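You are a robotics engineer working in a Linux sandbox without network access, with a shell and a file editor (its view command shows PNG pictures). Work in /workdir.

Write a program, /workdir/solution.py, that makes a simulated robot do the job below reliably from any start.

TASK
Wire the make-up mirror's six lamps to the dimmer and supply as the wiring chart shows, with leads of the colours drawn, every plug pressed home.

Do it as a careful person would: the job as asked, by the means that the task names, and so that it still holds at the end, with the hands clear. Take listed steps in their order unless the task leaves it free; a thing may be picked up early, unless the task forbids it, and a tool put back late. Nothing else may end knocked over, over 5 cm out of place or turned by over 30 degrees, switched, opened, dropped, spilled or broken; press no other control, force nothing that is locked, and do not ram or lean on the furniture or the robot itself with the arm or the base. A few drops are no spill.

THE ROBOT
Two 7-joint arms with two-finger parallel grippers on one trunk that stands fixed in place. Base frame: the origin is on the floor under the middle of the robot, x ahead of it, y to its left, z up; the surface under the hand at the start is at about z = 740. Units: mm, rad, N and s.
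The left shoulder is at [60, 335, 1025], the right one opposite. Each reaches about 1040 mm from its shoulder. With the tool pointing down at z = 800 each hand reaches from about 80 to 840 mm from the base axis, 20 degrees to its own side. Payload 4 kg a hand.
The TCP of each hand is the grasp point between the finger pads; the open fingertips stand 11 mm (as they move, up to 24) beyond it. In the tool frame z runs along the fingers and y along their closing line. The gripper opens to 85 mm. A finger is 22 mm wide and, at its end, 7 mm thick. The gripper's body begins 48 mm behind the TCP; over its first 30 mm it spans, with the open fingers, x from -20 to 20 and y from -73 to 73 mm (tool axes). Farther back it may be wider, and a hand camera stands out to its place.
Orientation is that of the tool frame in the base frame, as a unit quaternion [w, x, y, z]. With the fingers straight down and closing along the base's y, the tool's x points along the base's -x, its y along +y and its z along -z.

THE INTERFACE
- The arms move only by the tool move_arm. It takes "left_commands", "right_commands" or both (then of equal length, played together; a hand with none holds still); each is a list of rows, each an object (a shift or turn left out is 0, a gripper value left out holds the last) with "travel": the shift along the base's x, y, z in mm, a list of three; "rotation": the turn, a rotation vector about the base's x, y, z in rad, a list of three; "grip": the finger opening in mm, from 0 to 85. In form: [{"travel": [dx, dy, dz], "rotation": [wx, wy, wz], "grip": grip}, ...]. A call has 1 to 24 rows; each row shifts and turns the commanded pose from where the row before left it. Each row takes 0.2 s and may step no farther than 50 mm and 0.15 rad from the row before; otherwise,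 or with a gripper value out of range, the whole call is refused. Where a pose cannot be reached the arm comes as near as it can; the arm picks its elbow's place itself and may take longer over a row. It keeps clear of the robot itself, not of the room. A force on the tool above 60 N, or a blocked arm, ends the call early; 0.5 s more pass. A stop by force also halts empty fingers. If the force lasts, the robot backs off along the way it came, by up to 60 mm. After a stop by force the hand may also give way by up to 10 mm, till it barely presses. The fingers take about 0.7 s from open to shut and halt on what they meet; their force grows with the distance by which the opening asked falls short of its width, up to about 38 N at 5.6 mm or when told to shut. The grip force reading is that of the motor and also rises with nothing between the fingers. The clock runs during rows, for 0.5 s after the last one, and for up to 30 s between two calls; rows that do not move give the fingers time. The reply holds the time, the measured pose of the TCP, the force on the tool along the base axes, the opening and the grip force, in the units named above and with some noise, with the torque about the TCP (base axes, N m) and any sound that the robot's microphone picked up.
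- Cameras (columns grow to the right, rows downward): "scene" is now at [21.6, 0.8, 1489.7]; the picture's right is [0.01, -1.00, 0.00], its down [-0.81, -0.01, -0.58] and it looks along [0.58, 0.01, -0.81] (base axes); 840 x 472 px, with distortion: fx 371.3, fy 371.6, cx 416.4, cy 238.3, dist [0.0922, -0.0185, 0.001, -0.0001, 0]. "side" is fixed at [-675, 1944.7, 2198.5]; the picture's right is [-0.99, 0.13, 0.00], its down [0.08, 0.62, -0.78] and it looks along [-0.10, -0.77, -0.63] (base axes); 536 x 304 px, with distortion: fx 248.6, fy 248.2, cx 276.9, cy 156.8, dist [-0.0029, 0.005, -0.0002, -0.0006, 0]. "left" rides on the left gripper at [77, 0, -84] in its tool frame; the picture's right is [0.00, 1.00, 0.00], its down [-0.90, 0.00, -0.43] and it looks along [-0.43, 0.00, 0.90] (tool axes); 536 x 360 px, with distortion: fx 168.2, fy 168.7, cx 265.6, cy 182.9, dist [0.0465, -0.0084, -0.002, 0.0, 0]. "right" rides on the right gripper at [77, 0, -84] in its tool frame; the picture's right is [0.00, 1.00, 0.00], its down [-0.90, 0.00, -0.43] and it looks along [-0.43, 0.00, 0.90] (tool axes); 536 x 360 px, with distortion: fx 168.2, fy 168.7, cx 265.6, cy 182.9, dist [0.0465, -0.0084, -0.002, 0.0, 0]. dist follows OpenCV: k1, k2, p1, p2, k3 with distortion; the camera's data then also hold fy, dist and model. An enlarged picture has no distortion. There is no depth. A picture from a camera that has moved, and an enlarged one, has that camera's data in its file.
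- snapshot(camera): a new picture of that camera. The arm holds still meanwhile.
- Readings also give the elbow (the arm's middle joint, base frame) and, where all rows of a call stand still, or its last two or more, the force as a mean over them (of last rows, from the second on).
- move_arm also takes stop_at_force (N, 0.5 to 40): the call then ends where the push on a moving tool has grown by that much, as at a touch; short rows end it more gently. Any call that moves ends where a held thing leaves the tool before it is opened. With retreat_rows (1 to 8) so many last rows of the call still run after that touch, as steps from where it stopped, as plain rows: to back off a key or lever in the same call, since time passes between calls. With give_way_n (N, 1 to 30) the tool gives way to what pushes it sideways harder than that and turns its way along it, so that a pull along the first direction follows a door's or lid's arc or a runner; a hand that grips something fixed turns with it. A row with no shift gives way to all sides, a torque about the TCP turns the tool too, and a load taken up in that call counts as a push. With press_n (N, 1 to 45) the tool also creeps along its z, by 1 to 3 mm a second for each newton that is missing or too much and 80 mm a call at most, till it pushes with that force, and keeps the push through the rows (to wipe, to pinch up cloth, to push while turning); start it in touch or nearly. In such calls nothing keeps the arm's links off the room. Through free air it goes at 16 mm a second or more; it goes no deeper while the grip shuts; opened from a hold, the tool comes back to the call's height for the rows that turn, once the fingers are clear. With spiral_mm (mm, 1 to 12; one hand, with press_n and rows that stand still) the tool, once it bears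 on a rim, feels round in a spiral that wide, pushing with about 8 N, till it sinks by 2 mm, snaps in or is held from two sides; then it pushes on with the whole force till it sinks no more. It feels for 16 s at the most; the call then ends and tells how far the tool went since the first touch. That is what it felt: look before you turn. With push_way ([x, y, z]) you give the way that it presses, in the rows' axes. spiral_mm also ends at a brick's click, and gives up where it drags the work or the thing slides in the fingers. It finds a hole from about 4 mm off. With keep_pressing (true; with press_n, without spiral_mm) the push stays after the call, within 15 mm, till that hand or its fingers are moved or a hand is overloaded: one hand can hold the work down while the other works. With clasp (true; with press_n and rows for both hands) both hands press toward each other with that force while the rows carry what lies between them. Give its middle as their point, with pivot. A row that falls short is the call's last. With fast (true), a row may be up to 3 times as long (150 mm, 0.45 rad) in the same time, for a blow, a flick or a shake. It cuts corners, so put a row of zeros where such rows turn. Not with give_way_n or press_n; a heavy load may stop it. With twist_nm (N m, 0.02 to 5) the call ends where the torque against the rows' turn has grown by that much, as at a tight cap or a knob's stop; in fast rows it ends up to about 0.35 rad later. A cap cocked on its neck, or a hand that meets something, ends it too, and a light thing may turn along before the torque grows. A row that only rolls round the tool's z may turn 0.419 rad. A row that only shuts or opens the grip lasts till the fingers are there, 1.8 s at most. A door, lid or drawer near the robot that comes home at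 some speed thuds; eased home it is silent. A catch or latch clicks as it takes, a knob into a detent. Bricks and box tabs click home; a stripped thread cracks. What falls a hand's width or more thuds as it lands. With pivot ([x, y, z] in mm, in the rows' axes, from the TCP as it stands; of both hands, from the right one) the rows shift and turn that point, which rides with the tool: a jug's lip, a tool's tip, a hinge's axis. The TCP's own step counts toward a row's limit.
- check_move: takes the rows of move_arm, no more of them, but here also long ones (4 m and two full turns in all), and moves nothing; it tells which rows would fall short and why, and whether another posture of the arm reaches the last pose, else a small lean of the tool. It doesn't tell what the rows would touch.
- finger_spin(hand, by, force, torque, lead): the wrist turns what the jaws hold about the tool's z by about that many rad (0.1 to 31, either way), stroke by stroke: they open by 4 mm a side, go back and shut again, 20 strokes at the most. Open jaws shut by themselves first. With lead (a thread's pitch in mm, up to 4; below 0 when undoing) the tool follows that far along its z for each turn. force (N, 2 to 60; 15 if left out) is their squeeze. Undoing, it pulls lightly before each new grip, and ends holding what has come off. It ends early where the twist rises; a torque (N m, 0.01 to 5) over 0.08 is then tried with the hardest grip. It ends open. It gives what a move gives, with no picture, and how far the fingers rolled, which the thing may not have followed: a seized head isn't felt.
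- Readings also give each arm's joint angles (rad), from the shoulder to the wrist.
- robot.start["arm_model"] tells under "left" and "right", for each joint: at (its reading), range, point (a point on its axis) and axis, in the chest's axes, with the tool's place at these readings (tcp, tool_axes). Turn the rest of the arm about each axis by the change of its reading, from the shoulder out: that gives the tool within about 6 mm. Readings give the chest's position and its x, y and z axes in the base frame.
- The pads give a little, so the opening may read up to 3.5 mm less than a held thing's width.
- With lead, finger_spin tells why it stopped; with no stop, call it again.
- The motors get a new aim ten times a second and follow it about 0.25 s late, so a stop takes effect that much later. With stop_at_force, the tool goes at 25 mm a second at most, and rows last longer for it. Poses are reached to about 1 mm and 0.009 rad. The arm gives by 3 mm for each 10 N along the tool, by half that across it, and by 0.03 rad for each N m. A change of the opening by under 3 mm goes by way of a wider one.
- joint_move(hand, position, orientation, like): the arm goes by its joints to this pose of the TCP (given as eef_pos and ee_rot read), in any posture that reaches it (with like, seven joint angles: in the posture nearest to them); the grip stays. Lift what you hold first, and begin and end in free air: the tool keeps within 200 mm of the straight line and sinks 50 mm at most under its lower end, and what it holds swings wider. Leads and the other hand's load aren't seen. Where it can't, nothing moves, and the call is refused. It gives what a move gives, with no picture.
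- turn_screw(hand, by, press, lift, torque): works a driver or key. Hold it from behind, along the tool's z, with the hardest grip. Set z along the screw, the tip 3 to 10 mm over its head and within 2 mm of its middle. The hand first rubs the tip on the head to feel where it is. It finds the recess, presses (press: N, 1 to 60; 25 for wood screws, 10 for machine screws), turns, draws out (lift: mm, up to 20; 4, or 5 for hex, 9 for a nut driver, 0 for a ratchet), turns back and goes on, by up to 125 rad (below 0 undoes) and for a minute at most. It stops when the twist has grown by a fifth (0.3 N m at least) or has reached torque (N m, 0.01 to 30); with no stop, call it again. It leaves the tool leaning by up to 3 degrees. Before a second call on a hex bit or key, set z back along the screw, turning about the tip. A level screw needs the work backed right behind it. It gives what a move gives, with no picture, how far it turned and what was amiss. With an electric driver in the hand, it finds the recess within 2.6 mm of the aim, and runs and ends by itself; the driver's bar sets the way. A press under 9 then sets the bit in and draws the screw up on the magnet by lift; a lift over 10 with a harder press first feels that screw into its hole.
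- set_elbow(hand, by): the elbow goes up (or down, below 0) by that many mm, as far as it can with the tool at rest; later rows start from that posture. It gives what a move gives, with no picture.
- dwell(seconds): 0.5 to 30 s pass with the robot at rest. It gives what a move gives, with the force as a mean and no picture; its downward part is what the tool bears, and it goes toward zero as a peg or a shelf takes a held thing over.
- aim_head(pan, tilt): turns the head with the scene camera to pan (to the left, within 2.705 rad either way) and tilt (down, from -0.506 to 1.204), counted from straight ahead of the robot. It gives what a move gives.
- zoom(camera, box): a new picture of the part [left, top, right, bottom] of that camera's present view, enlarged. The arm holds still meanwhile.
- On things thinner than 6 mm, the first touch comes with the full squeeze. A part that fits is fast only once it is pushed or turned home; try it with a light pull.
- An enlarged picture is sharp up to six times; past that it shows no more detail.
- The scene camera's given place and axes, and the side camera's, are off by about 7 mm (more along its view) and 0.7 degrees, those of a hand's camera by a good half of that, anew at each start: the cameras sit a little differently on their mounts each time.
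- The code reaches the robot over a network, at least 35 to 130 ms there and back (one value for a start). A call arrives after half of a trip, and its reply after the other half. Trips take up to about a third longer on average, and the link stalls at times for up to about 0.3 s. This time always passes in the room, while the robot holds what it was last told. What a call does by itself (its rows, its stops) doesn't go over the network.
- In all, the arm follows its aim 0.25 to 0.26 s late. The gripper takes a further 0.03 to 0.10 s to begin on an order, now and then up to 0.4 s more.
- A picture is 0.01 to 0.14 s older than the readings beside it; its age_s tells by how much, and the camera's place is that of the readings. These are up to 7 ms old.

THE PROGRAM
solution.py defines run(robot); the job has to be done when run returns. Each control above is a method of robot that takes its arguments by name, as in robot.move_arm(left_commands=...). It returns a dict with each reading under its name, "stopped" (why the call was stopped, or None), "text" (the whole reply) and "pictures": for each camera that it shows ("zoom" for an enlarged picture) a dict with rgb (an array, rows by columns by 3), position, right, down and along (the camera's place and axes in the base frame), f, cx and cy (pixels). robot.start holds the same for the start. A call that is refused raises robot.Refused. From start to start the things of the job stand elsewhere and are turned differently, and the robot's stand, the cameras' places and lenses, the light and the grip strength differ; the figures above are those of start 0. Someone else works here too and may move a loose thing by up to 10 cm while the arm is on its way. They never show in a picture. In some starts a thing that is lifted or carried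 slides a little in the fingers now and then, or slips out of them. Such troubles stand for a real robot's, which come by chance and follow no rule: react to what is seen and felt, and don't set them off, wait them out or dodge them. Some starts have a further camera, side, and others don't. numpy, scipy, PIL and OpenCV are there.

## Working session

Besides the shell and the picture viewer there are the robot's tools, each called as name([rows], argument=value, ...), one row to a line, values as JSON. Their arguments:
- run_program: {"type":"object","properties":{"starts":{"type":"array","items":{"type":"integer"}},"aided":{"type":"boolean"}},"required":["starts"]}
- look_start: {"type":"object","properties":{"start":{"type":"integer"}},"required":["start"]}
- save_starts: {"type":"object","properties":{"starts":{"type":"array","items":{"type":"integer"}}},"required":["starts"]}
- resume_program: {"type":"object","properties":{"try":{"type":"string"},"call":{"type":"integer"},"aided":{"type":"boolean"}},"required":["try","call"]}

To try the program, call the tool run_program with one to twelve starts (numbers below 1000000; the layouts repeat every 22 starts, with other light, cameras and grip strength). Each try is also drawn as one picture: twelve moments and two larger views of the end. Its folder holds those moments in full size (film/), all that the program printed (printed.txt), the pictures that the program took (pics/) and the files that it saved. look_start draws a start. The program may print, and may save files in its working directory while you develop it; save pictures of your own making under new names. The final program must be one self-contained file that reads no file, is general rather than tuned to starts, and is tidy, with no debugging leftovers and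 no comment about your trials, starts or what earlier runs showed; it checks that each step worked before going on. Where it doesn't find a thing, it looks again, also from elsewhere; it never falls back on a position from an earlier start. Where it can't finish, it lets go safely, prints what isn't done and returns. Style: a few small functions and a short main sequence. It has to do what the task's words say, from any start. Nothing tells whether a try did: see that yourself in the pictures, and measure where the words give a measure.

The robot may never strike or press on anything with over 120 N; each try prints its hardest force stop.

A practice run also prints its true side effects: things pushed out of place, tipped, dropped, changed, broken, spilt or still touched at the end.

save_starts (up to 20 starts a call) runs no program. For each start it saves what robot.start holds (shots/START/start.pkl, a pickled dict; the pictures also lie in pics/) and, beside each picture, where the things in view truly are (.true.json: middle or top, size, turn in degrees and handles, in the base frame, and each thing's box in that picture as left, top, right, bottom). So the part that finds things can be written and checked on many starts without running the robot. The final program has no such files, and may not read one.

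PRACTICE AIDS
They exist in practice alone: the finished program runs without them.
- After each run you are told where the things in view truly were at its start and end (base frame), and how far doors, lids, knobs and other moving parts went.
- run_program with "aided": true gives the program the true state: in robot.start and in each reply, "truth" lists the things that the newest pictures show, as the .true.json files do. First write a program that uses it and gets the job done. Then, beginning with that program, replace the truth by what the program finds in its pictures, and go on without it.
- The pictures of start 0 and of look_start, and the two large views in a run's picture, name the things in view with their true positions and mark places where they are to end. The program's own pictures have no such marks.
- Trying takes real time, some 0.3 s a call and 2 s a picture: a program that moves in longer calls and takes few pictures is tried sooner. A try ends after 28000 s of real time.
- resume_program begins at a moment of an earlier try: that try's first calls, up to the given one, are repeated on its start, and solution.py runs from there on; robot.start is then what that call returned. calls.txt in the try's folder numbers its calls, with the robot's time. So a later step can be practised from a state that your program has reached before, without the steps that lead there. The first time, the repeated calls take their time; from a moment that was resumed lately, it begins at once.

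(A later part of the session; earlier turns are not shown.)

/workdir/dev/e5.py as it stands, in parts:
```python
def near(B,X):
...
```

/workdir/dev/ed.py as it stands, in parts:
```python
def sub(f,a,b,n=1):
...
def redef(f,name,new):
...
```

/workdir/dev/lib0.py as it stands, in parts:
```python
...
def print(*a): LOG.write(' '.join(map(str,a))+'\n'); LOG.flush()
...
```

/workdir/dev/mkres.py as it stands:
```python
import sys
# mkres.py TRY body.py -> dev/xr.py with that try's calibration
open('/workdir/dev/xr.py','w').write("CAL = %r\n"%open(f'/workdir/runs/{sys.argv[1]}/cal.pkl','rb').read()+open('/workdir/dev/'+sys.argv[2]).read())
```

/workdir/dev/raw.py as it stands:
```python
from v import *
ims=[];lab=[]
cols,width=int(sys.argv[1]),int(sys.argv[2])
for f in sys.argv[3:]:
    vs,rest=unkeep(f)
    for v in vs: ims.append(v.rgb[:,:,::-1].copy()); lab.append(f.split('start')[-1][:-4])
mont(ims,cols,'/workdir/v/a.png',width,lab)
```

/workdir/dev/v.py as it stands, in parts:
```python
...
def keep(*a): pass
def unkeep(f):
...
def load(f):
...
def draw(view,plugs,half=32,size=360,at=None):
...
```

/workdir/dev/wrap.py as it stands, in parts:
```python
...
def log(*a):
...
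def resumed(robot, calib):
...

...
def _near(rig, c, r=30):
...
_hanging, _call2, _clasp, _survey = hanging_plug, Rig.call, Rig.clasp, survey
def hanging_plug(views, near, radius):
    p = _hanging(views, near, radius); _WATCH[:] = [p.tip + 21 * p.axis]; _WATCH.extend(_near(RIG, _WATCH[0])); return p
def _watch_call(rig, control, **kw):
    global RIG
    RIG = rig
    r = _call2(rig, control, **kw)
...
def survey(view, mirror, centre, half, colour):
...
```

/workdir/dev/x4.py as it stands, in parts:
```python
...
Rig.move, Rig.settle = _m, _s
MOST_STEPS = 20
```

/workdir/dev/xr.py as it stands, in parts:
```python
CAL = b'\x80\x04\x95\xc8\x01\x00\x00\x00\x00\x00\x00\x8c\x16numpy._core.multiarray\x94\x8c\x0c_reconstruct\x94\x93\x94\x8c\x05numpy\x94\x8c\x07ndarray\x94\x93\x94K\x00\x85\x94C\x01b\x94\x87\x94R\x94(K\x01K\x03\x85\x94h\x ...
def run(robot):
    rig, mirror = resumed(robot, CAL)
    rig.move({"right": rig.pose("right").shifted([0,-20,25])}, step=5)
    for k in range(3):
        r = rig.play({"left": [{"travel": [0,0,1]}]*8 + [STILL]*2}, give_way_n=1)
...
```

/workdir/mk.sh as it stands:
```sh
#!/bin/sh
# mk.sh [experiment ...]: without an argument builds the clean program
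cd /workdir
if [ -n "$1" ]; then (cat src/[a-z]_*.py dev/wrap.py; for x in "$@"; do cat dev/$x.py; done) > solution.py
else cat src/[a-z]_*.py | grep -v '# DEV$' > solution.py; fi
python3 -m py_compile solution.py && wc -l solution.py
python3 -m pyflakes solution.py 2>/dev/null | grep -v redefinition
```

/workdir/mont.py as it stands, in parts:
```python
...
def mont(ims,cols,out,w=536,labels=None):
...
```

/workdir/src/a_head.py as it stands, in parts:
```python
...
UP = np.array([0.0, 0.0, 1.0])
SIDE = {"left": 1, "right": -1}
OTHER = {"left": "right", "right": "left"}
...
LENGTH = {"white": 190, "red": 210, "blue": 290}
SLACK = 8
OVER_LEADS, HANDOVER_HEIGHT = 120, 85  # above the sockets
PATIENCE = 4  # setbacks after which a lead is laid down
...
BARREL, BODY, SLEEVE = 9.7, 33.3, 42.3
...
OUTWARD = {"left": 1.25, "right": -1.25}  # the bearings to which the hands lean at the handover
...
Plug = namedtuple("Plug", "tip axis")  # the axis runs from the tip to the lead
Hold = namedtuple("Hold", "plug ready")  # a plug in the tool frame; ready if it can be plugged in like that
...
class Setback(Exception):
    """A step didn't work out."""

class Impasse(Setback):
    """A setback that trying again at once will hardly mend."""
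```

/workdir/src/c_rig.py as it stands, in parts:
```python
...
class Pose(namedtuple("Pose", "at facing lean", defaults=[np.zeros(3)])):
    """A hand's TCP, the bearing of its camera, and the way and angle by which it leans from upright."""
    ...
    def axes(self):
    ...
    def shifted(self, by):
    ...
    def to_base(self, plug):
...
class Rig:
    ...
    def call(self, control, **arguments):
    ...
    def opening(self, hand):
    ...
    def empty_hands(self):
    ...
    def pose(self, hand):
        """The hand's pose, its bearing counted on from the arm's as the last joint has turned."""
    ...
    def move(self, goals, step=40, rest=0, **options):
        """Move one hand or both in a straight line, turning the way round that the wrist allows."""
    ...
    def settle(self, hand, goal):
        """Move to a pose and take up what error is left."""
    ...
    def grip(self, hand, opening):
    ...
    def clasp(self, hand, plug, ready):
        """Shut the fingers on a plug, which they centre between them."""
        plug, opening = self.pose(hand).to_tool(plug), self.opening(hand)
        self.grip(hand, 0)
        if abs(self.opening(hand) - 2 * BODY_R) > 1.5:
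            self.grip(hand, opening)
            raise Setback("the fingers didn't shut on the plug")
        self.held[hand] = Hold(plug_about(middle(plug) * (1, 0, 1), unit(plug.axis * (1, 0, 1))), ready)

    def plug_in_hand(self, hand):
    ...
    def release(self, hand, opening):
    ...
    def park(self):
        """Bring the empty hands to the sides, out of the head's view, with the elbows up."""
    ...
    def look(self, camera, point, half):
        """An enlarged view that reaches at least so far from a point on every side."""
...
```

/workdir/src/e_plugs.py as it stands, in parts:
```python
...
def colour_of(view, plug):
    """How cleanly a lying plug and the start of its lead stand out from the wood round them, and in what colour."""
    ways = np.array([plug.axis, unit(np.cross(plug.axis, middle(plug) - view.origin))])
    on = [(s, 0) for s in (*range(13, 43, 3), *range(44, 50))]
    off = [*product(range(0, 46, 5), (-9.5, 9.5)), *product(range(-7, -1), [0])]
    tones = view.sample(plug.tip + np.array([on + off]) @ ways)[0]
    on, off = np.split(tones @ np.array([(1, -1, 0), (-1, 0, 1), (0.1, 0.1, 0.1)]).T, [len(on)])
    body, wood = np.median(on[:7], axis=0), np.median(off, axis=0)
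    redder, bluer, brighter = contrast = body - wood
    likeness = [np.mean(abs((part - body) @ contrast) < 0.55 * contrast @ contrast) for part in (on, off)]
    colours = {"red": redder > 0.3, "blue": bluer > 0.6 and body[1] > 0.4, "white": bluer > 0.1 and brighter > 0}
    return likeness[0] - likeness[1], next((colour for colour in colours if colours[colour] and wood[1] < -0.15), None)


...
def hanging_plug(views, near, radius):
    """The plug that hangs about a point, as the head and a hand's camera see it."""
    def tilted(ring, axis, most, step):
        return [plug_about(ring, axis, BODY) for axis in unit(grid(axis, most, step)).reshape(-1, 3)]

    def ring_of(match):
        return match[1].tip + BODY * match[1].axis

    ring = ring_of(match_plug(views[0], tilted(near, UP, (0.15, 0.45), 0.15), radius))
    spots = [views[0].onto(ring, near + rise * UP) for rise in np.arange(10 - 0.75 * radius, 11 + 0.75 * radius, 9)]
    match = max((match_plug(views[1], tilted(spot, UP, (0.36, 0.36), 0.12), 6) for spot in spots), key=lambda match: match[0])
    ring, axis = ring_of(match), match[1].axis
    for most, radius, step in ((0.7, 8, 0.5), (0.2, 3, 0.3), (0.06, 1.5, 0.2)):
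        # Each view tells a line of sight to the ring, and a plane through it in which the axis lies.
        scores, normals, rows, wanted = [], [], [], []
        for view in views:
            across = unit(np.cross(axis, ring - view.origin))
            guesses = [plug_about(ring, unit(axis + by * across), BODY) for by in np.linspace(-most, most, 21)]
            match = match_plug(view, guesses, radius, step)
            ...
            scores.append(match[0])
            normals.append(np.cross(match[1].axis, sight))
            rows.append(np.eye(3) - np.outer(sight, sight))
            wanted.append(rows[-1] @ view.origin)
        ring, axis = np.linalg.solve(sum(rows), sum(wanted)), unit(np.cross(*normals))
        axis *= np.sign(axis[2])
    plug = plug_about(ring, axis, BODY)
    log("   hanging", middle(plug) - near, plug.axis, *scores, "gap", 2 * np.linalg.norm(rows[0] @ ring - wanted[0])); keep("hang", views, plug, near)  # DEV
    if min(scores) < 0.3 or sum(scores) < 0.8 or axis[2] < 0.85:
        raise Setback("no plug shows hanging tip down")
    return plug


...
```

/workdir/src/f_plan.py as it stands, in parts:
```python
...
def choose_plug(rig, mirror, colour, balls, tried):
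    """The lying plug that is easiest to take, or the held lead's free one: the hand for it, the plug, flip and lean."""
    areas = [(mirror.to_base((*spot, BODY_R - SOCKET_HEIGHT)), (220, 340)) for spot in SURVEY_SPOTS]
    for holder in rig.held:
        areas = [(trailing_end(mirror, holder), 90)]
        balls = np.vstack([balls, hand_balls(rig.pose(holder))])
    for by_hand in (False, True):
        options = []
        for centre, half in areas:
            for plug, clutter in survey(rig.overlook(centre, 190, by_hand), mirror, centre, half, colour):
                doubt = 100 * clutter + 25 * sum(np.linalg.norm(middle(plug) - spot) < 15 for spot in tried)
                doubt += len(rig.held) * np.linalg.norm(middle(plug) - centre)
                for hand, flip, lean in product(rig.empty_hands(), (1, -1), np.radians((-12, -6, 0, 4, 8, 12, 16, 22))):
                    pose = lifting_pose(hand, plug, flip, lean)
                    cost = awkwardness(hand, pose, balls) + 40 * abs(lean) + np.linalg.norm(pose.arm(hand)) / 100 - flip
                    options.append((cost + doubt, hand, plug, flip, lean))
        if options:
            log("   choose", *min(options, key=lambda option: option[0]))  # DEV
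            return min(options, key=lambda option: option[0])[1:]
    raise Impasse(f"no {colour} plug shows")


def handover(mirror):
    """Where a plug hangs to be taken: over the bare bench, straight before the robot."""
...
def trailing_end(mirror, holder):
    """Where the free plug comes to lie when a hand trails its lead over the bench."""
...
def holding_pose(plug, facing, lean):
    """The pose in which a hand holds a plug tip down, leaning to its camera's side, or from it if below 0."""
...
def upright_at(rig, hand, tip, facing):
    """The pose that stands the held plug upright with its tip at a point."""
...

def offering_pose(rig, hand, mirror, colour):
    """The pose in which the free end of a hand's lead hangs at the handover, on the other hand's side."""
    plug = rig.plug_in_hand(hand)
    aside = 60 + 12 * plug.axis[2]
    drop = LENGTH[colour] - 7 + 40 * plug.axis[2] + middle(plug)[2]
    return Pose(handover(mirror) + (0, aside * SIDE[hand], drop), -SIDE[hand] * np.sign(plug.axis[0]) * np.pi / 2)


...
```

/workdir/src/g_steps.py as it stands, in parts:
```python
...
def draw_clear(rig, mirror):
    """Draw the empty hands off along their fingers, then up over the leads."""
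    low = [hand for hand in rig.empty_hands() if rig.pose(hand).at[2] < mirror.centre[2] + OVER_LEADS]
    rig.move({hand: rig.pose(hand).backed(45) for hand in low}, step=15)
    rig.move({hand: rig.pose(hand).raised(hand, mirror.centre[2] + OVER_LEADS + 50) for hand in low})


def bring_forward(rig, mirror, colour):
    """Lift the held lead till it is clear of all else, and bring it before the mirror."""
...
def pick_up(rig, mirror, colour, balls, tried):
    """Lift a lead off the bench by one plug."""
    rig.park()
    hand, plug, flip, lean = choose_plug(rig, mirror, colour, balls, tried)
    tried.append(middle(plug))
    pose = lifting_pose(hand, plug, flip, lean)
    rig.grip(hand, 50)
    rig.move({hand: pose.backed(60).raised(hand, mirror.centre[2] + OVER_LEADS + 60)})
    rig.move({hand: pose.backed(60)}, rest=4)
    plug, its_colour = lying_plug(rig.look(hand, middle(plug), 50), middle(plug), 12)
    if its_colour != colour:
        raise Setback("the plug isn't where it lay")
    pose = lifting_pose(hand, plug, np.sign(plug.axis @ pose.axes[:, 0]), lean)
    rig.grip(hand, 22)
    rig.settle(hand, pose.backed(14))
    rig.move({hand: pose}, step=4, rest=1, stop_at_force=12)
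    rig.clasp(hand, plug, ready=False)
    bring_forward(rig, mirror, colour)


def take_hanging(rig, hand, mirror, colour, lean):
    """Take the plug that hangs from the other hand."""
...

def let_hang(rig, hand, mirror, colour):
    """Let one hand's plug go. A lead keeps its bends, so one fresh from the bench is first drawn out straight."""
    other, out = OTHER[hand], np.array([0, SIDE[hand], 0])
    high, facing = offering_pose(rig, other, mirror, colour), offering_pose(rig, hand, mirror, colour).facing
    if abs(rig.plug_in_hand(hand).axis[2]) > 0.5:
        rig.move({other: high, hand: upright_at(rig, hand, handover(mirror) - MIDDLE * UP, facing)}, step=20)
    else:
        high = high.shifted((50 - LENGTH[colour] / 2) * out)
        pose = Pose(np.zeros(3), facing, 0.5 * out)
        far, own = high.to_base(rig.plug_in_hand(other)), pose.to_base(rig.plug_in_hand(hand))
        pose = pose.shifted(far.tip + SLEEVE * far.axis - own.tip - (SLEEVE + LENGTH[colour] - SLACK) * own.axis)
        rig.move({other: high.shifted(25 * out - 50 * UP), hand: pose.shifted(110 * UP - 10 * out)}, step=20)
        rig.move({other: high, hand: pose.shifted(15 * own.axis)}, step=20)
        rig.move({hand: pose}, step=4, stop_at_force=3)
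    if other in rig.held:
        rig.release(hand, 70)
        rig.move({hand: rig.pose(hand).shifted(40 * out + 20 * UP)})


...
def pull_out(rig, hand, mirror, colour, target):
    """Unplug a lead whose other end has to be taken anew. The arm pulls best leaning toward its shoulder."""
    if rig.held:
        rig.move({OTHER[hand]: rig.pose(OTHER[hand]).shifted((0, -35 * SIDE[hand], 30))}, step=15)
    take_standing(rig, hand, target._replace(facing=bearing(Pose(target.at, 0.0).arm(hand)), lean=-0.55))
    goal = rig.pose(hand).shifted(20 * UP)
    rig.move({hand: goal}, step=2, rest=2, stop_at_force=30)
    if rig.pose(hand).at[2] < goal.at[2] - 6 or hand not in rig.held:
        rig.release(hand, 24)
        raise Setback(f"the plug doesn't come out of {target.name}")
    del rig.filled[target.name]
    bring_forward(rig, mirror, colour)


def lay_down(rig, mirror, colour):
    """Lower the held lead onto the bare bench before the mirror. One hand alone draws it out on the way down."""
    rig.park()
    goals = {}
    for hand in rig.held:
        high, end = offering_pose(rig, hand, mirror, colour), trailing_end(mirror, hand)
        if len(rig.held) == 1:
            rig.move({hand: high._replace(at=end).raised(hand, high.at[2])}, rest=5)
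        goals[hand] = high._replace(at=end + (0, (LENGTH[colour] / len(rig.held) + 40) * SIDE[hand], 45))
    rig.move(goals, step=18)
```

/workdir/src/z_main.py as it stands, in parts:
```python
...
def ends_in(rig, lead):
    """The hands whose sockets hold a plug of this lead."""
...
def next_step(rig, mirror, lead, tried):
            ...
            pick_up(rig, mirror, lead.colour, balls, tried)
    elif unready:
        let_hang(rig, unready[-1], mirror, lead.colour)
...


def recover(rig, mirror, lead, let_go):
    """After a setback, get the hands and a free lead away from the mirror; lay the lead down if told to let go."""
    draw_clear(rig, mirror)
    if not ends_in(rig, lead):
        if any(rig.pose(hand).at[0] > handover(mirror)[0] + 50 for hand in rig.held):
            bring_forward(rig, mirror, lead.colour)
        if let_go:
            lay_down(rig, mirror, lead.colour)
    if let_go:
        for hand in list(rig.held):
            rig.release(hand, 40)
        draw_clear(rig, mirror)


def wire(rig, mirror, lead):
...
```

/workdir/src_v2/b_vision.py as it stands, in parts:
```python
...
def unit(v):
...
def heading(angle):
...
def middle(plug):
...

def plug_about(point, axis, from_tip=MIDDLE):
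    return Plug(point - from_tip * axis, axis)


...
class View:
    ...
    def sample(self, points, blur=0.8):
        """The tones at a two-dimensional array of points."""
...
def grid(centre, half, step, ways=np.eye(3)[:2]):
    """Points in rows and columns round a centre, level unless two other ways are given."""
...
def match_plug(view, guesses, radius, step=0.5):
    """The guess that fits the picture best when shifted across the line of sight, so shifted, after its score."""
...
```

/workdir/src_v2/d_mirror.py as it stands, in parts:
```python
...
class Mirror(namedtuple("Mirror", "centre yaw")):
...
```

View /workdir/v/a.png

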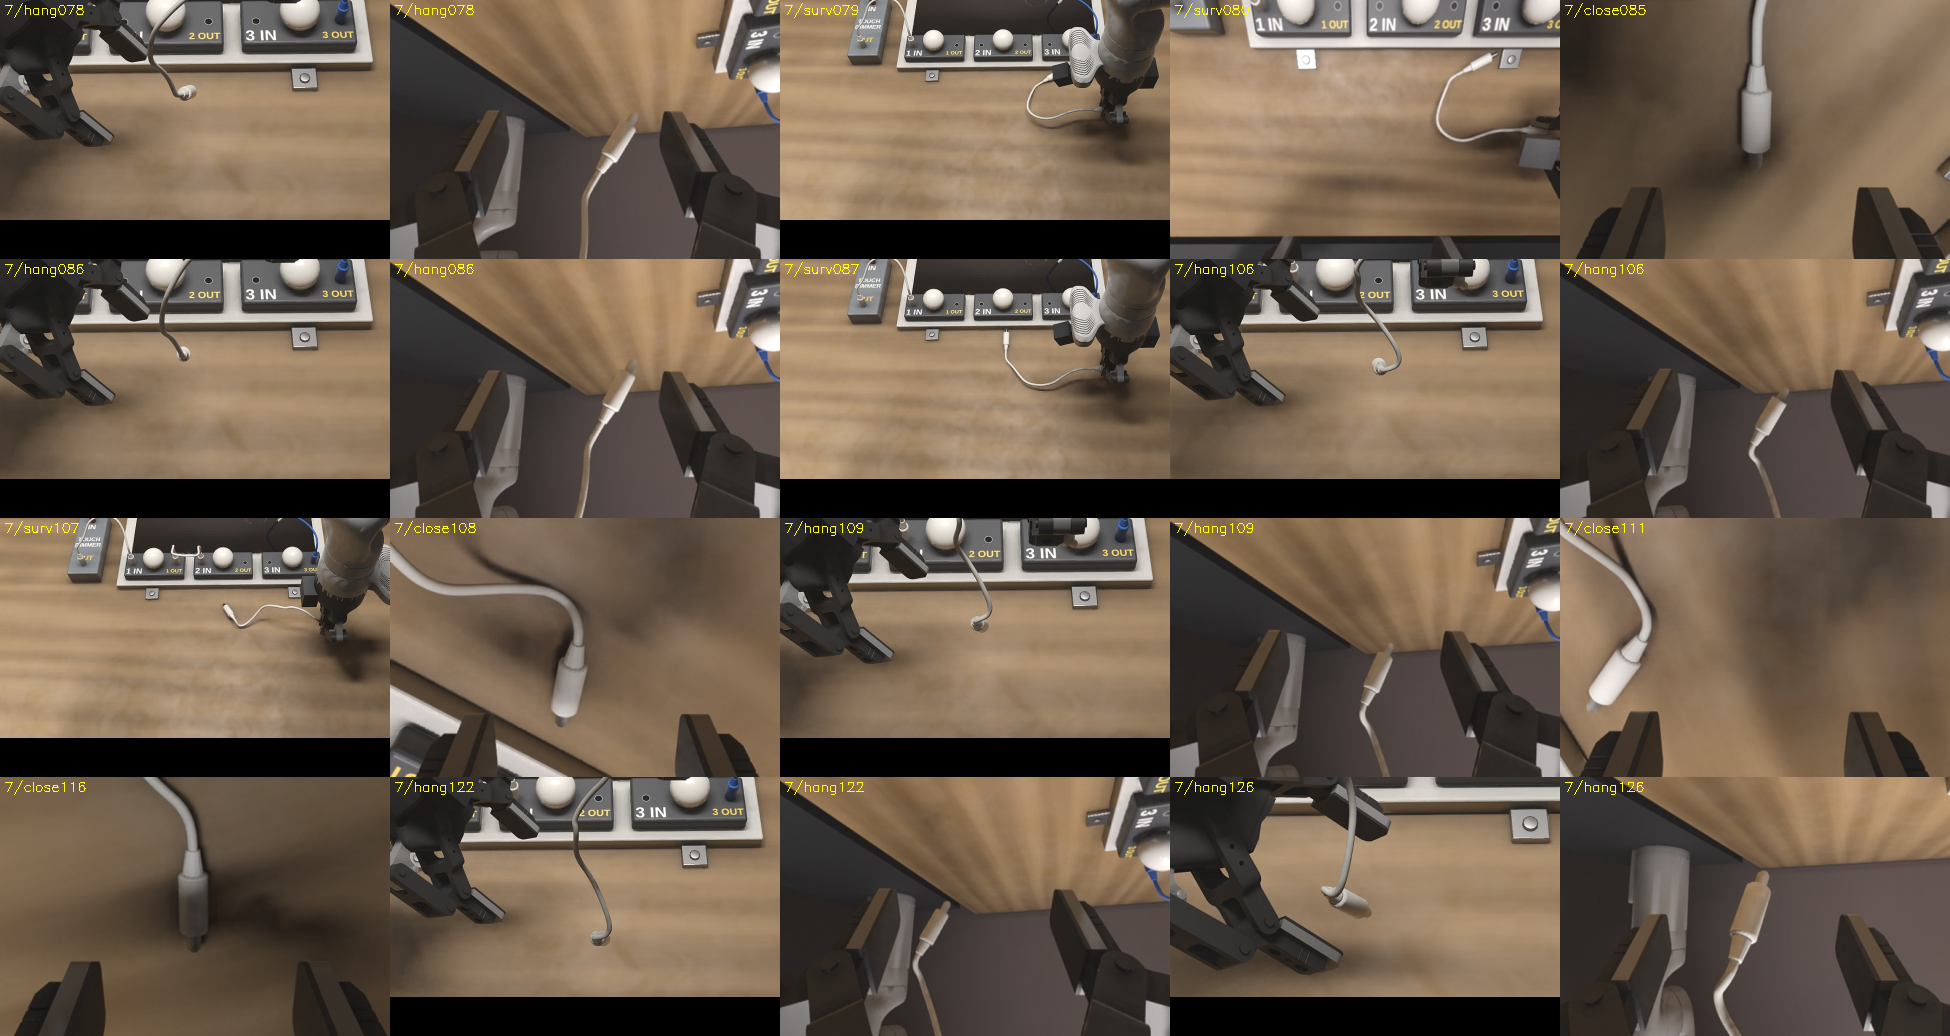

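```bash
cd /workdir/dev && cat > t14.py <<'P'
from v import *
import v as V
def contrast(view, plug):
    ways = np.array([plug.axis, unit(np.cross(plug.axis, middle(plug) - view.origin))])
    on = [(s, 0) for s in (*range(13, 43, 3), *range(44, 50))]
    off = [*product(range(0, 46, 5), (-9.5, 9.5)), *product(range(-7, -1), [0])]
    tones = view.sample(plug.tip + np.array([on + off]) @ ways)[0]
    on, off = np.split(tones @ np.array([(1, -1, 0), (-1, 0, 1), (0.1, 0.1, 0.1)]).T, [len(on)])
    body, wood = np.median(on[:7], axis=0), np.median(off, axis=0)
    return np.r_[body-wood, body[1], wood[1]]
D={}
for f in sorted(glob.glob('/workdir/runs/02[2567]_*/close*.pkl')):
    vs,rest=unkeep(f); p=Plug(*rest[0]); c=np.r_[contrast(vs[0],p),colour_of(vs[0],p)[0]]
    if rest[1] is None: print(f[14:],c)
    else: D.setdefault(rest[1],[]).append(c)
for k,a in D.items(): print(k,len(a),np.min(a,0),np.max(a,0))
P
python3 t14.py; cd ..; grep -B3 "isn't where" runs/027_start7/log.txt runs/025_start55/log.txt -h | grep lying
cat > dev/r2.py <<'P'
def run(robot):
    rig, mirror = resumed(robot, CAL)
    ax = rig.pose("left").axes[:, 0]; ax = ax * np.sign(ax[1])
    rp = rig.pose("right").at
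    def state():
        r = rig.call("dwell", seconds=1.0)
        v = rig.look("scene", rig.pose("left").at + (0, -80, 40), 110)
        print(np.round(rig.pose("left").at), r["left_contact_force"], r["right_contact_force"], _near(rig, rp, 45)); return v
    vs = [state()]
    rig.move({"left": rig.pose("left").shifted(15 * ax)}, step=4)
    for k in range(10):
        vs.append(state())
        if np.linalg.norm(rig.state["left_contact_force"]) > 2.5: break
        rig.move({"left": rig.pose("left").shifted(2.5 * ax)}, step=1)
    keep("pull", [vs[0], vs[1], vs[-1]])
    rig.release("left", 70); rig.move({"left": rig.pose("left").shifted((0, 40, 20))})
    rig.held["right"] = Hold(plug_about(np.array([0, 0, 20.]), unit([-.63, 0, -.78])), True)
    try: take_hanging(rig, "left", mirror, "white", 0.68)
    except Setback as e: print(e)
P
python3 dev/mkres.py 027_start7 r2.py; ./mk.sh xr; sed -n 667,672p runs/027_start7/calls.txt; grep "# 6\(69\|70\) " runs/027_start7/log.txt | cut -c1-40
```

```text
025_start55/close044.pkl [ 0.28 -0.15 -0.09 -0.44 -0.29  0.44]
027_start7/close111.pkl [-0.    0.01 -0.03 -0.35 -0.37  0.68]
027_start7/close116.pkl [-0.1   0.21 -0.05 -0.11 -0.32  0.88]
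white 75 [-0.17  0.19  0.01 -0.12 -0.47  0.81] [-0.09  0.41  0.21  0.04 -0.28  1.  ]
blue 13 [-0.55  1.16 -0.05  0.78 -0.4   1.  ] [-0.51  1.23  0.    0.88 -0.29  1.  ]
red 15 [ 0.57 -0.55 -0.07 -0.95 -0.45  1.  ] [ 0.69 -0.43 -0.01 -0.8  -0.33  1.  ]
   lying [374.73  24.26 745.33] 0.14 0.45 None
   lying [373.17  23.41 745.33] 0.13 0.68 None
   lying [ 346.51 -127.84  745.33] 0.53 0.36 None
   lying [ 347.36 -128.1   745.33] 0.74 0.88 None
   lying [842.9  365.13 745.07] 0.62 0.44 None
   lying [842.9  365.13 745.07] 0.63 0.31 None
1031 solution.py
667 1137.2 s move_arm
668 1140.0 s move_arm
669 1141.9 s move_arm
670 1143.5 s move_arm
671 1144.9 s move_arm
672 1145.8 s move_arm
  # 669 move_arm t 1141.90 L [347.5, 80.
  # 670 move_arm t 1143.50 L [348.7, 94.
```

resume_program(try="027_start7", call=669, aided=true)

```text
start 7: the program ran to its end; ended at 1187 s after 46 calls; force stops 0; side effects: ml white4 a is still touched; ml white4 b is still touched; picture: runs/028_start7/film.png
truly, at the start (base frame, mm): red link lead middle [721.0, 441.0, 743.0]; red barrel plug middle [715.0, 365.0, 745.0], turned 7.0 degrees; red barrel plug middle [758.0, 375.0, 745.0], turned -159.0 degrees; blue link lead middle [655.0, 455.0, 742.0]; blue barrel plug middle [613.0, 369.0, 745.0], turned -13.0 degrees; blue barrel plug middle [656.0, 359.0, 745.0], turned 167.0 degrees; white link lead middle [490.0, 467.0, 743.0]; white barrel plug middle [496.0, 396.0, 745.0], turned 18.0 degrees; white barrel plug middle [536.0, 413.0, 745.0], turned -151.0 degrees; white link lead middle [460.0, -295.0, 743.0]; white barrel plug middle [433.0, -229.0, 745.0], turned 8.0 degrees; white barrel plug middle [477.0, -226.0, 745.0], turned 179.0 degrees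; white link lead middle [535.0, -343.0, 743.0]; white barrel plug middle [532.0, -271.0, 745.0], turned -11.0 degrees; white barrel plug middle [575.0, -283.0, 745.0], turned 159.0 degrees; white link lead middle [651.0, -341.0, 743.0]
truly, at the end (base frame, mm): red link lead middle [640.0, 275.0, 855.0]; red barrel plug middle [658.0, 276.0, 786.0], turned 159.0 degrees; blue link lead middle [605.0, -111.0, 826.0]; blue barrel plug middle [498.0, -145.0, 786.0], turned 132.0 degrees; blue barrel plug middle [698.0, -145.0, 786.0], turned -121.0 degrees; white link lead middle [720.0, 77.0, 845.0]; white barrel plug middle [698.0, 105.0, 786.0], turned 166.0 degrees; white barrel plug middle [698.0, 60.0, 786.0], turned -160.0 degrees; white link lead middle [703.0, -47.0, 853.0]; white barrel plug middle [698.0, -65.0, 786.0], turned 151.0 degrees; white barrel plug middle [698.0, -20.0, 786.0], turned -151.0 degrees; white link lead middle [512.0, 225.0, 847.0]; white barrel plug middle [498.0, 185.0, 786.0], turned -164.0 degrees; white barrel plug middle [498.0, 275.0, 786.0], turned 154.0 degrees; white link lead middle [477.0, 81.0, 844.0]; white barrel plug middle [498.0, 60.0, 786.0], turned 91.0 degrees
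[348.  81. 952.] [-0.2, -1.6, -0.4] [0.1, 0.1, 0.6] [[350.0, -104.0, 1008.0, 36]]
[348.  94. 944.] [0.6, -1.2, 0.1] [0.5, -0.3, -1.4] [[350.0, -104.0, 1008.0, 36]]
[348.  96. 943.] [-0.3, -1.5, 0.4] [-0.2, 0.2, -1.0] [[350.0, -104.0, 1008.0, 36]]
[348.  98. 941.] [0.2, -0.4, 0.5] [-0.2, 0.0, 0.1] [[350.0, -104.0, 1007.0, 36]]
[348. 100. 941.] [0.2, -1.3, 1.2] [0.0, 0.4, -0.8] [[350.0, -104.0, 1007.0, 37]]
[348. 103. 939.] [0.7, -0.9, 0.7] [0.8, 0.4, -0.8] [[350.0, -104.0, 1007.0, 37]]
[348. 105. 938.] [0.1, -1.2, -0.2] [-0.1, 1.1, -0.7] [[350.0, -104.0, 1007.0, 37]]
[348. 107. 938.] [0.2, -1.7, 1.2] [0.0, 1.8, -1.5] [[350.0, -104.0, 1007.0, 37]]
[348. 108. 936.] [0.2, -2.3, 0.6] [0.1, 1.4, -1.5] [[350.0, -104.0, 1007.0, 37]]
[349. 110. 935.] [-0.2, -2.5, 1.4] [0.4, 2.9, -1.0] [[350.0, -104.0, 1007.0, 37]]
```

```bash
cd /workdir/dev; R=../runs/028_start7; python3 raw.py 4 480 $R/pull*.pkl $R/hang*.pkl; grep hanging $R/log.txt; cd ..; grep -h "stop_at_force': 3}" runs/02[256]_*/log.txt | sed 's/.* F\(\[[^]]*\]\).*3} */\1/; s/, / /g; s/the commanded.*//' | cut -c1-60 | head -50 | tr '\n' ';'
```

```text
   hanging [  1.35 -16.22 -19.57] [-0.05  0.18  0.98] 0.81 0.63 gap 0.18
   hanging [ 0.02 -0.07 -0.05] [-0.07  0.17  0.98] 0.73 0.69 gap 0.11
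[0.7 -0.7 0.6];[-0.4 -0.5 0.2];[-0.5 0.6 -0.6];[1.0 -0.2 -1.2];[0.3 0.1 -0.5];[-0.2 -0.5 -0.1];[0.5 0.0 0.1];[-0.2 0.4 0.6];[0.1 0.5 0.1];[-0.4 0.4 0.1];[-0.4 -1.1 0.6];[-0.2 0.1 0.2];[-0.5 -0.4 0.2];[0.2 -0.3 0.8];[-0.1 1.0 0.1];[-0.3 0.0 0.4];[0.3 0.7 0.4];[0.5 0.0 0.5];[0.1 0.5 -0.2];[-0.1 -0.8 0.2];[0.2 -0.4 0.2];[0.3 1.0 -0.3];[0.1 0.1 0.1];[0.3 -0.3 -0.4];[-0.3 -0.8 -0.3];[0.3 -0.3 -0.8];[-1.0 0.2 -0.2];[-0.2 0.0 -0.8];[-0.7 1.3 -0.1];[-0.8 -0.8 -0.6];[-0.2 0.4 -0.7];[-0.8 -0.3 0.6];[-1.0 0.3 0.9];[0.6 0.5 0.5];[-0.3 -0.4 0.2];[-0.4 0.1 0.7];[-0.2 0.0 0.6];[0.1 0.5 0.2];[0.4 -0.3 -0.8];[-0.1 0.2 0.0];[0.4 0.3 -0.8];[0.8 -0.1 -0.8];[0.5 0.0 -0.3];[1.1 -0.2 -0.4];[0.6 0.0 -0.3];[0.1 0.1 -0.4];[0.5 0.1 -0.3];[0.1 0.3 0.2];[-0.3 -0.6 -0.9];[-1.0 -0.5 0.4];
```

View /workdir/v/a.png

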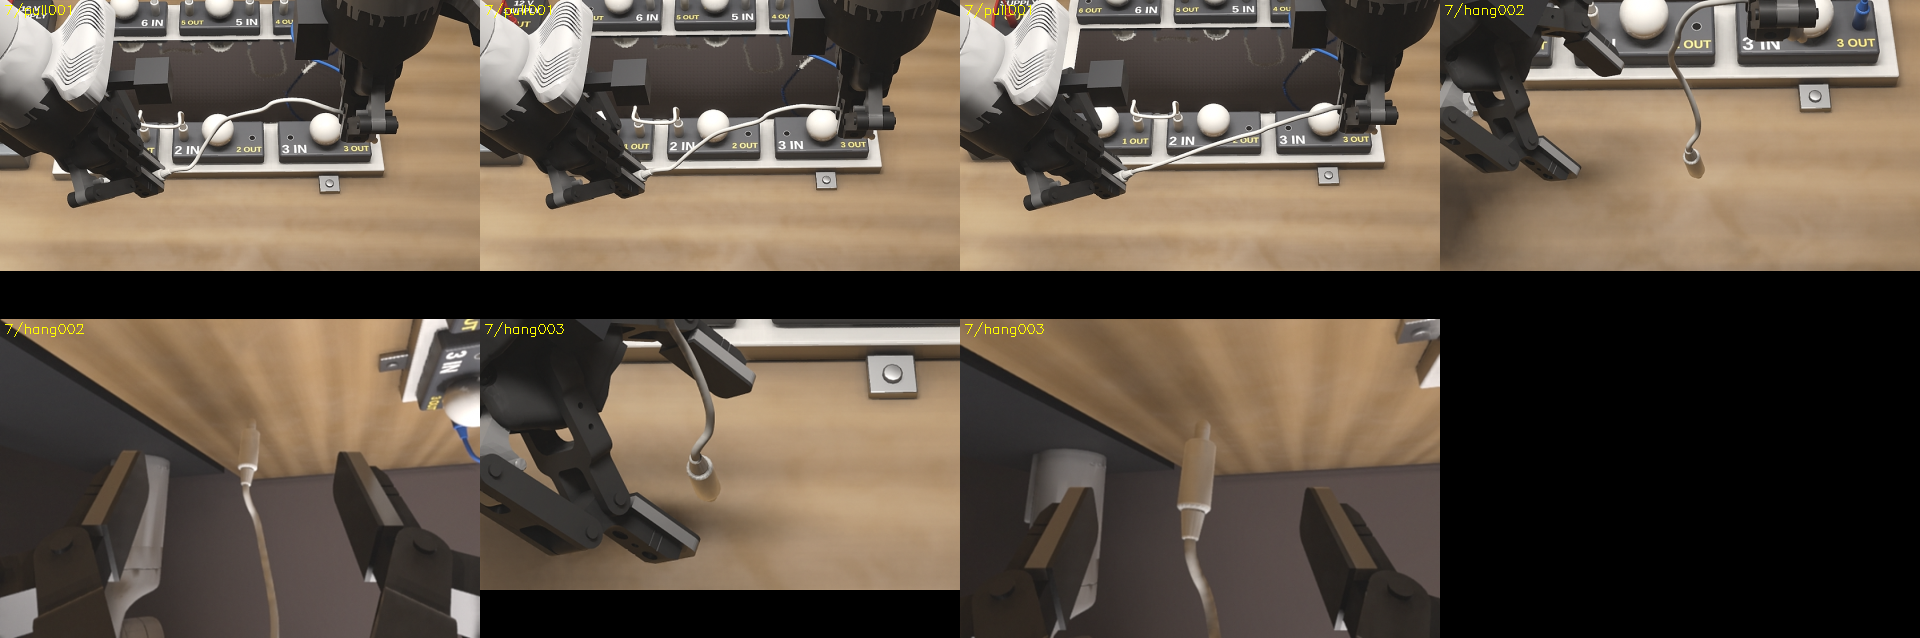

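```bash
cd /workdir && python3 - <<'P'
import sys; sys.path.insert(0,'dev')
from ed import *
sub('a_head.py','''class Impasse(''','''class Miss(Setback):
    """A plug wasn't seen where it should be, or the fingers didn't get it."""


class Impasse(''')
sub('a_head.py','SLACK = 8\n','')
sub('c_rig.py','raise Setback("the fingers','raise Miss("the fingers')
sub('e_plugs.py','brighter > 0}','brighter > -0.1}')
sub('e_plugs.py','''def hanging_plug(views, near, radius):
    """The plug that hangs about a point, as the head and a hand's camera see it."""
    def tilted(ring, axis, most, step):
        return [plug_about(ring, axis, BODY) for axis in unit(grid(axis, most, step)).reshape(-1, 3)]
''','''def hanging_plug(views, expected, radius):
    """The plug that hangs about as expected, as the head and a hand's camera see it. Its ring is its body's top."""
    def tilted(ring, most, step):
        return [plug_about(ring, axis, BODY) for axis in unit(grid(expected.axis, most, step)).reshape(-1, 3)]
''')
sub('e_plugs.py','''    ring = ring_of(match_plug(views[0], tilted(near, UP, (0.15, 0.45), 0.15), radius))''','''    near = middle(expected)
    ring = ring_of(match_plug(views[0], tilted(near, (0.3, 0.45), 0.15), radius))''')
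sub('e_plugs.py','tilted(spot, UP, (0.36, 0.36), 0.12)','tilted(spot, 0.48, 0.12)')
sub('e_plugs.py','''axis[2] < 0.85:
        raise Setback(''','''axis @ expected.axis < 0.88:
        raise Miss(''')
sub('dev/wrap.py','hanging_plug(views, near, radius):\n    p = _hanging(views, near, radius)','hanging_plug(views, near, radius):\n    p = _hanging(views, near, radius)')
redef('f_plan.py','offering_pose','''
def offering_pose(rig, hand, mirror, colour, angle=np.pi / 2):
    """The pose in which the free end of a hand's lead hangs at the handover, the hand turned toward the other one."""
    plug = rig.plug_in_hand(hand)
    facing = -SIDE[hand] * np.sign(plug.axis[0]) * angle
    aside = np.sign(plug.axis[0]) * (60 + 12 * plug.axis[2])
    drop = LENGTH[colour] - 7 + 40 * plug.axis[2] + middle(plug)[2]
    return Pose(handover(mirror) - aside * heading(facing) + drop * UP, facing)
''')
redef('g_steps.py','take_hanging','''
def take_hanging(rig, hand, mirror, offer, lean):
    """Take the plug that hangs from the other hand when that is in its offering pose."""
    def sight(expected, half, radius):
        return hanging_plug([rig.look(camera, middle(expected), half) for camera in ("scene", hand)], expected, radius)

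    out = heading(OUTWARD[hand])
    pose = holding_pose(plug_about(handover(mirror), UP), OUTWARD[hand], lean)
    rig.grip(hand, 70)
    rig.move({OTHER[hand]: offer, hand: pose.shifted(120 * out + 30 * UP)})
    rig.move({hand: pose.shifted(55 * out)}, rest=10)
    plug = sight(plug_about(handover(mirror), unit(UP + 0.15 * out)), 85, 65)
    for further in np.radians((0, 1, 3, 5)):  # leaning further makes room for a lead that bulges toward the hand
        spot = middle(plug)
        between = plug_about(spot, unit((plug.axis @ out) * out + plug.axis * UP))
        rig.settle(hand, holding_pose(between, OUTWARD[hand], lean + further))
        plug = sight(plug, 55, 25)
        if np.linalg.norm(middle(plug) - spot) < 2.5:
            rig.clasp(hand, plug, ready=True)
            return
    raise Miss("the hanging plug doesn't keep still")
''')
redef('g_steps.py','let_hang','''
def let_hang(rig, hand, mirror, colour, slack=8):
    """Let one hand's plug go. A lead keeps its bends, so one fresh from the bench is first drawn out straight."""
    other, out = OTHER[hand], np.array([0, SIDE[hand], 0])
    high, facing = offering_pose(rig, other, mirror, colour), offering_pose(rig, hand, mirror, colour).facing
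    if abs(rig.plug_in_hand(hand).axis[2]) > 0.5:
        rig.move({other: high, hand: upright_at(rig, hand, handover(mirror), facing)}, step=20, stop_at_force=3)
    else:
        high = high.shifted((50 - LENGTH[colour] / 2) * out)
        pose = Pose(np.zeros(3), facing, 0.5 * out)
        far, own = high.to_base(rig.plug_in_hand(other)), pose.to_base(rig.plug_in_hand(hand))
        taut = pose.shifted(far.tip + SLEEVE * far.axis - own.tip - (SLEEVE + LENGTH[colour]) * own.axis)
        rig.move({other: high.shifted(25 * out - 50 * UP), hand: taut.shifted(115 * UP - 17 * out)}, step=20)
        rig.move({other: high, hand: taut.shifted(23 * own.axis)}, step=20)
        rig.move({hand: taut.shifted(slack * own.axis)}, step=1.5, stop_at_force=3)
    if other in rig.held:
        rig.release(hand, 70)
        rig.move({hand: rig.pose(hand).shifted(40 * out + 20 * UP)})


def take_free_end(rig, hand, mirror, colour, lean, balls, tried):
    """Take the held lead's other plug. If a kink makes it hang askew, take it off the bench and pull the kink out."""
    for angle in (np.pi / 2, 0.5):
        with suppress(Miss):
            take_hanging(rig, hand, mirror, offering_pose(rig, OTHER[hand], mirror, colour, angle), lean)
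            return
        log("MISS")  # DEV
    lay_down(rig, mirror, colour)
    pick_up(rig, mirror, colour, balls, tried)
    let_hang(rig, hand, mirror, colour, slack=-12)
''')
sub('g_steps.py','''raise Setback("the plug isn't''','''raise Miss("the plug isn't''')
sub('g_steps.py','rig.move(goals, step=18)','rig.move(goals, step=18, rest=15)')
sub('g_steps.py','''    if rig.held:
        rig.move({OTHER[hand]: rig.pose(OTHER[hand]).shifted((0, -35 * SIDE[hand], 30))}, step=15)
''','''    rig.park()
''')
sub('f_plan.py','[(trailing_end(mirror, holder), 90)]','[(trailing_end(mirror, holder), (130, 190))]')
s=open('src/z_main.py').read(); a=s.index('        try:\n            take_hanging'); b=s.index('    elif unready')
open('src/z_main.py','w').write(s[:a]+'        take_free_end(rig, empty[0], mirror, lead.colour, targets[empty[0]].lean, balls, tried)\n'+s[b:])
redef('z_main.py','recover','''
def recover(rig, mirror, lead, let_go):
    """After a setback, get the hands and a free lead away from the mirror; lay the lead down if told to let go."""
    if rig.held and not ends_in(rig, lead):
        draw_clear(rig, mirror)
        if any(rig.pose(hand).at[0] > handover(mirror)[0] + 60 for hand in rig.held):
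            bring_forward(rig, mirror, lead.colour)
        if not let_go:
            return
        lay_down(rig, mirror, lead.colour)
    for hand in list(rig.held):
        rig.release(hand, 30)
    draw_clear(rig, mirror)
''')
sub('g_steps.py','''    low = [hand for hand in rig.empty_hands()''','''    for hand in rig.empty_hands():
        if rig.opening(hand) < 20:
            rig.grip(hand, 24)
    low = [hand for hand in rig.empty_hands()''')
sub('g_steps.py','"""Draw the empty hands off along','"""Open the empty hands, draw them off along')
P
cat > dev/t15.py <<'P'
from v import *
import v as V
LAST=[None]
def lg(*a): LAST[0]=a
V.log=lg
def go(f):
    vs,rest=unkeep(f); p=Plug(*rest[0]); near=np.array(rest[1])
    hand="left" if vs[1].origin[1]>near[1] else "right"; first=abs(near[1])<1e-6
    exp=plug_about(near,unit(UP+.15*heading(OUTWARD[hand]))) if first else plug_about(near,unit(p.axis+np.random.randn(3)*.04))
    try: q=hanging_plug(vs,exp,65 if first else 25)
    except Miss: q=None
    return p,q,first,vs
if sys.argv[1]=='good':
    n=0;t=time.time()
    for f in sorted(glob.glob('/workdir/runs/02[56]_*/hang*.pkl')):
        p,q,first,vs=go(f); n+=1
        if q is None or np.linalg.norm(q.tip-p.tip)>1.2: print(f[14:],first,q and np.linalg.norm(q.tip-p.tip).round(1),LAST[0][1:5])
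    print(n,(time.time()-t)/n)
else:
    ims=[];lab=[];n=0
    for f in pickle.load(open('hard.pkl','rb'))+['/workdir/runs/027_start7/hang%03d.pkl'%k for k in (78,86,106,109,122,125)]:
        p,q,first,vs=go(f); n+=first
        if q and first:
            print(f[14:],*[np.round(x,2) for x in LAST[0][1:5]])
            for v in vs: ims.append(draw(v,[q],40,200)); lab.append(f[-9:-4])
    print(n); mont(ims,8,'/workdir/v/a.png',200,lab)
P
cd dev; (python3 t15.py good > /tmp/g.txt 2>&1 &); python3 t15.py hard; sleep 150; cat /tmp/g.txt
```

```text
023_start4/hang069.pkl [ 37.87 -53.47  -7.04] [ 0.21 -0.16  0.97] 0.68 0.43
023_start4/hang150.pkl [ 82.73 -35.69 -41.63] [-0.41  0.18  0.9 ] 0.45 0.37
023_start7/hang024.pkl [  8.63 -24.06 -38.93] [-0.41  0.15  0.9 ] 0.44 0.4
023_start7/hang110.pkl [-34.9   36.45  10.64] [-0.24 -0.33  0.92] 0.49 0.53
023_start7/hang119.pkl [-37.85  41.99  14.02] [-0.06 -0.53  0.85] 0.52 0.51
027_start7/hang125.pkl [-9.41  1.95  6.36] [-0.16  0.46  0.88] 0.58 0.73
41
025_start47/hang065.pkl False 1.4 (array([ 0.07, -0.1 ,  0.69]), array([-0.17, -0.19,  0.97]), np.float32(0.65693796), np.float32(0.5564979))
025_start50/hang006.pkl True 1.3 (array([-10.49,  -0.56,  -0.36]), array([0.14, 0.17, 0.98]), np.float32(0.7814248), np.float32(0.6836627))
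025_start50/hang017.pkl True 1.2 (array([-4.9 , -8.57, 10.07]), array([-0.13,  0.18,  0.97]), np.float32(0.7789361), np.float32(0.6653297))
025_start50/hang028.pkl False 1.4 (array([ 0.04, -0.1 ,  0.19]), array([-0.11,  0.31,  0.94]), np.float32(0.7434706), np.float32(0.6691452))
025_start50/hang065.pkl False 1.4 (array([-0.23,  0.06,  0.44]), array([-0.14, -0.19,  0.97]), np.float32(0.69406366), np.float32(0.60653275))
025_start52/hang033.pkl True 1.3 (array([-13.65,  -0.24,  -4.04]), array([ 0.11, -0.13,  0.99]), np.float32(0.8154913), np.float32(0.6792101))
025_start52/hang045.pkl False 1.3 (array([ 0.06,  0.3 , -0.89]), array([-0.09, -0.24,  0.97]), np.float32(0.6943199), np.float32(0.61123574))
025_start52/hang051.pkl True 1.6 (array([-13.94,   6.93,  -0.49]), array([0.13, 0.13, 0.98]), np.float32(0.80132467), np.float32(0.781367))
025_start52/hang053.pkl True None (array([101.69,  -5.87, -40.62]), array([-0.26,  0.03,  0.97]), np.float32(0.3966319), np.float32(0.2939842))
025_start52/hang062.pkl True None (array([100.86,  -5.67, -40.05]), array([-0.15,  0.  ,  0.99]), np.float32(0.36752245), np.float32(0.26296097))
025_start53/hang028.pkl False None (array([34.11, 16.51, -5.85]), array([0.29, 0.27, 0.92]), np.float32(0.2824458), np.float32(0.13002883))
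025_start53/hang029.pkl True 1.3 (array([ -1.75, -11.72,  -6.84]), array([-0.06,  0.32,  0.95]), np.float32(0.7359002), np.float32(0.7393598))
025_start55/hang009.pkl False 1.7 (array([ 0.07, -0.39,  0.46]), array([-0.1 , -0.18,  0.98]), np.float32(0.6800402), np.float32(0.6111472))
026_start53/hang055.pkl False None (array([ 2.02, -7.55, 12.91]), array([ 0.3 , -0.62,  0.72]), np.float32(0.24320783), np.float32(0.1496183))
026_start55/hang008.pkl True 1.2 (array([-0.24,  8.6 ,  7.68]), array([-0.08, -0.21,  0.97]), np.float32(0.6910471), np.float32(0.65030646))
026_start55/hang064.pkl True 1.5 (array([-0.43,  5.57,  9.56]), array([-0.14, -0.2 ,  0.97]), np.float32(0.7121259), np.float32(0.7135987))
026_start55/hang065.pkl False 2.3 (array([ 0.18, -0.9 ,  0.59]), array([-0.16, -0.18,  0.97]), np.float32(0.6397499), np.float32(0.626202))
207 0.7006648542800388
```

```bash
cd /workdir && python3 - <<'P'
import sys; sys.path.insert(0,'dev')
from ed import *
sub('b_vision.py','''def plug_about(''','''def ring_of(plug):
    """The top of a plug's body, which shows well from any side."""
    return plug.tip + BODY * plug.axis


def plug_about(''')
redef('e_plugs.py','hanging_plug','''
def triangulate(views, plug):
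    """Refine a plug's place from two views; gives the plug and how well it fits each.

    Each view tells a line of sight to the ring, and a plane through that line in which the axis lies.
    """
    ring, axis = ring_of(plug), plug.axis
    for most, radius, step in ((0.7, 8, 0.5), (0.2, 3, 0.3), (0.06, 1.5, 0.2)):
        scores, normals, rows, wanted = [], [], [], []
        for view in views:
            across = unit(np.cross(axis, ring - view.origin))
            guesses = [plug_about(ring, unit(axis + by * across), BODY) for by in np.linspace(-most, most, 21)]
            score, seen = match_plug(view, guesses, radius, step)
            sight = unit(ring_of(seen) - view.origin)
            scores.append(score)
            normals.append(np.cross(seen.axis, sight))
            rows.append(np.eye(3) - np.outer(sight, sight))
            wanted.append(rows[-1] @ view.origin)
        ring, axis = np.linalg.solve(sum(rows), sum(wanted)), unit(np.cross(*normals))
        axis *= np.sign(axis[2])
    return plug_about(ring, axis, BODY), scores


def hanging_plug(views, expected, radius):
    """The plug that hangs about as expected: sought in one of two views, then along that line of sight in the other."""
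    def match_near(view, ring, radius):
        axes = unit(grid(expected.axis, 0.36, 0.12)).reshape(-1, 3)
        return match_plug(view, [plug_about(ring, axis, BODY) for axis in axes], radius)

    fits = []
    for first, second in (views, views[::-1]):
        ring = ring_of(match_near(first, ring_of(expected), radius)[1])
        spots = ring + np.outer(np.arange(-radius, radius, 10), unit(ring - first.origin))
        _, rough = max((match_near(second, spot, 6) for spot in spots), key=lambda match: match[0])
        fits.append(triangulate(views, rough))
    plug, scores = max(fits, key=lambda fit: sum(fit[1]))
    log("   hanging", middle(plug) - middle(expected), plug.axis, *scores, "gap", 0); keep("hang", views, plug, middle(expected))  # DEV
    if min(scores) < 0.3 or sum(scores) < 0.85 or plug.axis @ expected.axis < 0.88:
        raise Miss("no plug shows hanging tip down")
    return plug
''')
P
cd dev; python3 t15.py good > /tmp/g.txt 2>&1 & cd /workdir/dev; python3 t15.py hard; wait; cut -c1-150 /tmp/g.txt | grep -v " 1\.[2-5] "
```

```text
023_start4/hang069.pkl [ 37.81 -53.84  -6.86] [ 0.19 -0.14  0.97] 0.72 0.43
023_start7/hang110.pkl [-34.    35.11   9.92] [-0.28 -0.23  0.93] 0.43 0.44
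023_start7/hang119.pkl [-37.63  41.6   13.87] [-0.14 -0.45  0.88] 0.4 0.46
023_start7/hang146.pkl [-4.03 -9.7  -6.09] [-0.3   0.4   0.87] 0.73 0.64
027_start7/hang122.pkl [-35.39 -18.19   6.15] [-0.4   0.22  0.89] 0.43 0.68
027_start7/hang125.pkl [-9.9   0.76  5.99] [-0.1   0.54  0.83] 0.43 0.58
41
025_start50/hang009.pkl False 1.8 (array([-0.45,  0.31,  1.14]), array([-0.07, -0.24,  0.97]), np.float32(0.6786329), np.float32(0.5783433))
025_start50/hang065.pkl False 2.1 (array([ 0.03, -0.28,  0.41]), array([-0.14, -0.17,  0.98]), np.float32(0.6592218), np.float32(0.62604004))
025_start53/hang028.pkl False None (array([32.96, 38.22,  5.12]), array([-0.15, -0.97,  0.19]), np.float32(0.4900848), np.float32(0.23395923))
025_start53/hang040.pkl True 1.6 (array([-4.19, -8.1 ,  7.31]), array([-0.2 ,  0.25,  0.95]), np.float32(0.73473734), np.float32(0.62537223))
025_start55/hang009.pkl False 1.6 (array([-0.05, -0.31,  0.44]), array([-0.1 , -0.18,  0.98]), np.float32(0.6771718), np.float32(0.60157907))
026_start55/hang008.pkl True 1.6 (array([-0.32,  8.69,  7.67]), array([-0.07, -0.23,  0.97]), np.float32(0.6873258), np.float32(0.64431286))
207 1.1210293032696859
```

```bash
cd /workdir/dev && cat > t16.py <<'P'
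from v import *
fs=sorted(glob.glob('/workdir/runs/02[2567]_*/surv*.pkl')); import random; random.seed(1); random.shuffle(fs); n=0
for f in fs[:220]:
    vs,rest=unkeep(f); m=Mirror(*rest[0]); T=[t for t in rest[2] or [] if 'plug' in t['name']]
    for p,c in survey(vs[0],m,rest[1],(220,340),'white'):
        n+=1; d=[np.linalg.norm(np.array(t['centre'])-middle(p)) for t in T if 'white' in t['name']]
        if not d or min(d)>5: print(f[14:],middle(p),min(d) if d else None,flush=True)
print('found',n)
P
(python3 t16.py > /tmp/s.txt 2>&1 &); cd ..; sed -i 's/^MOST_STEPS = 20/MOST_STEPS = 16/' dev/x4.py; ./mk.sh x2 x4 p1
```

```text
1093 solution.py
```

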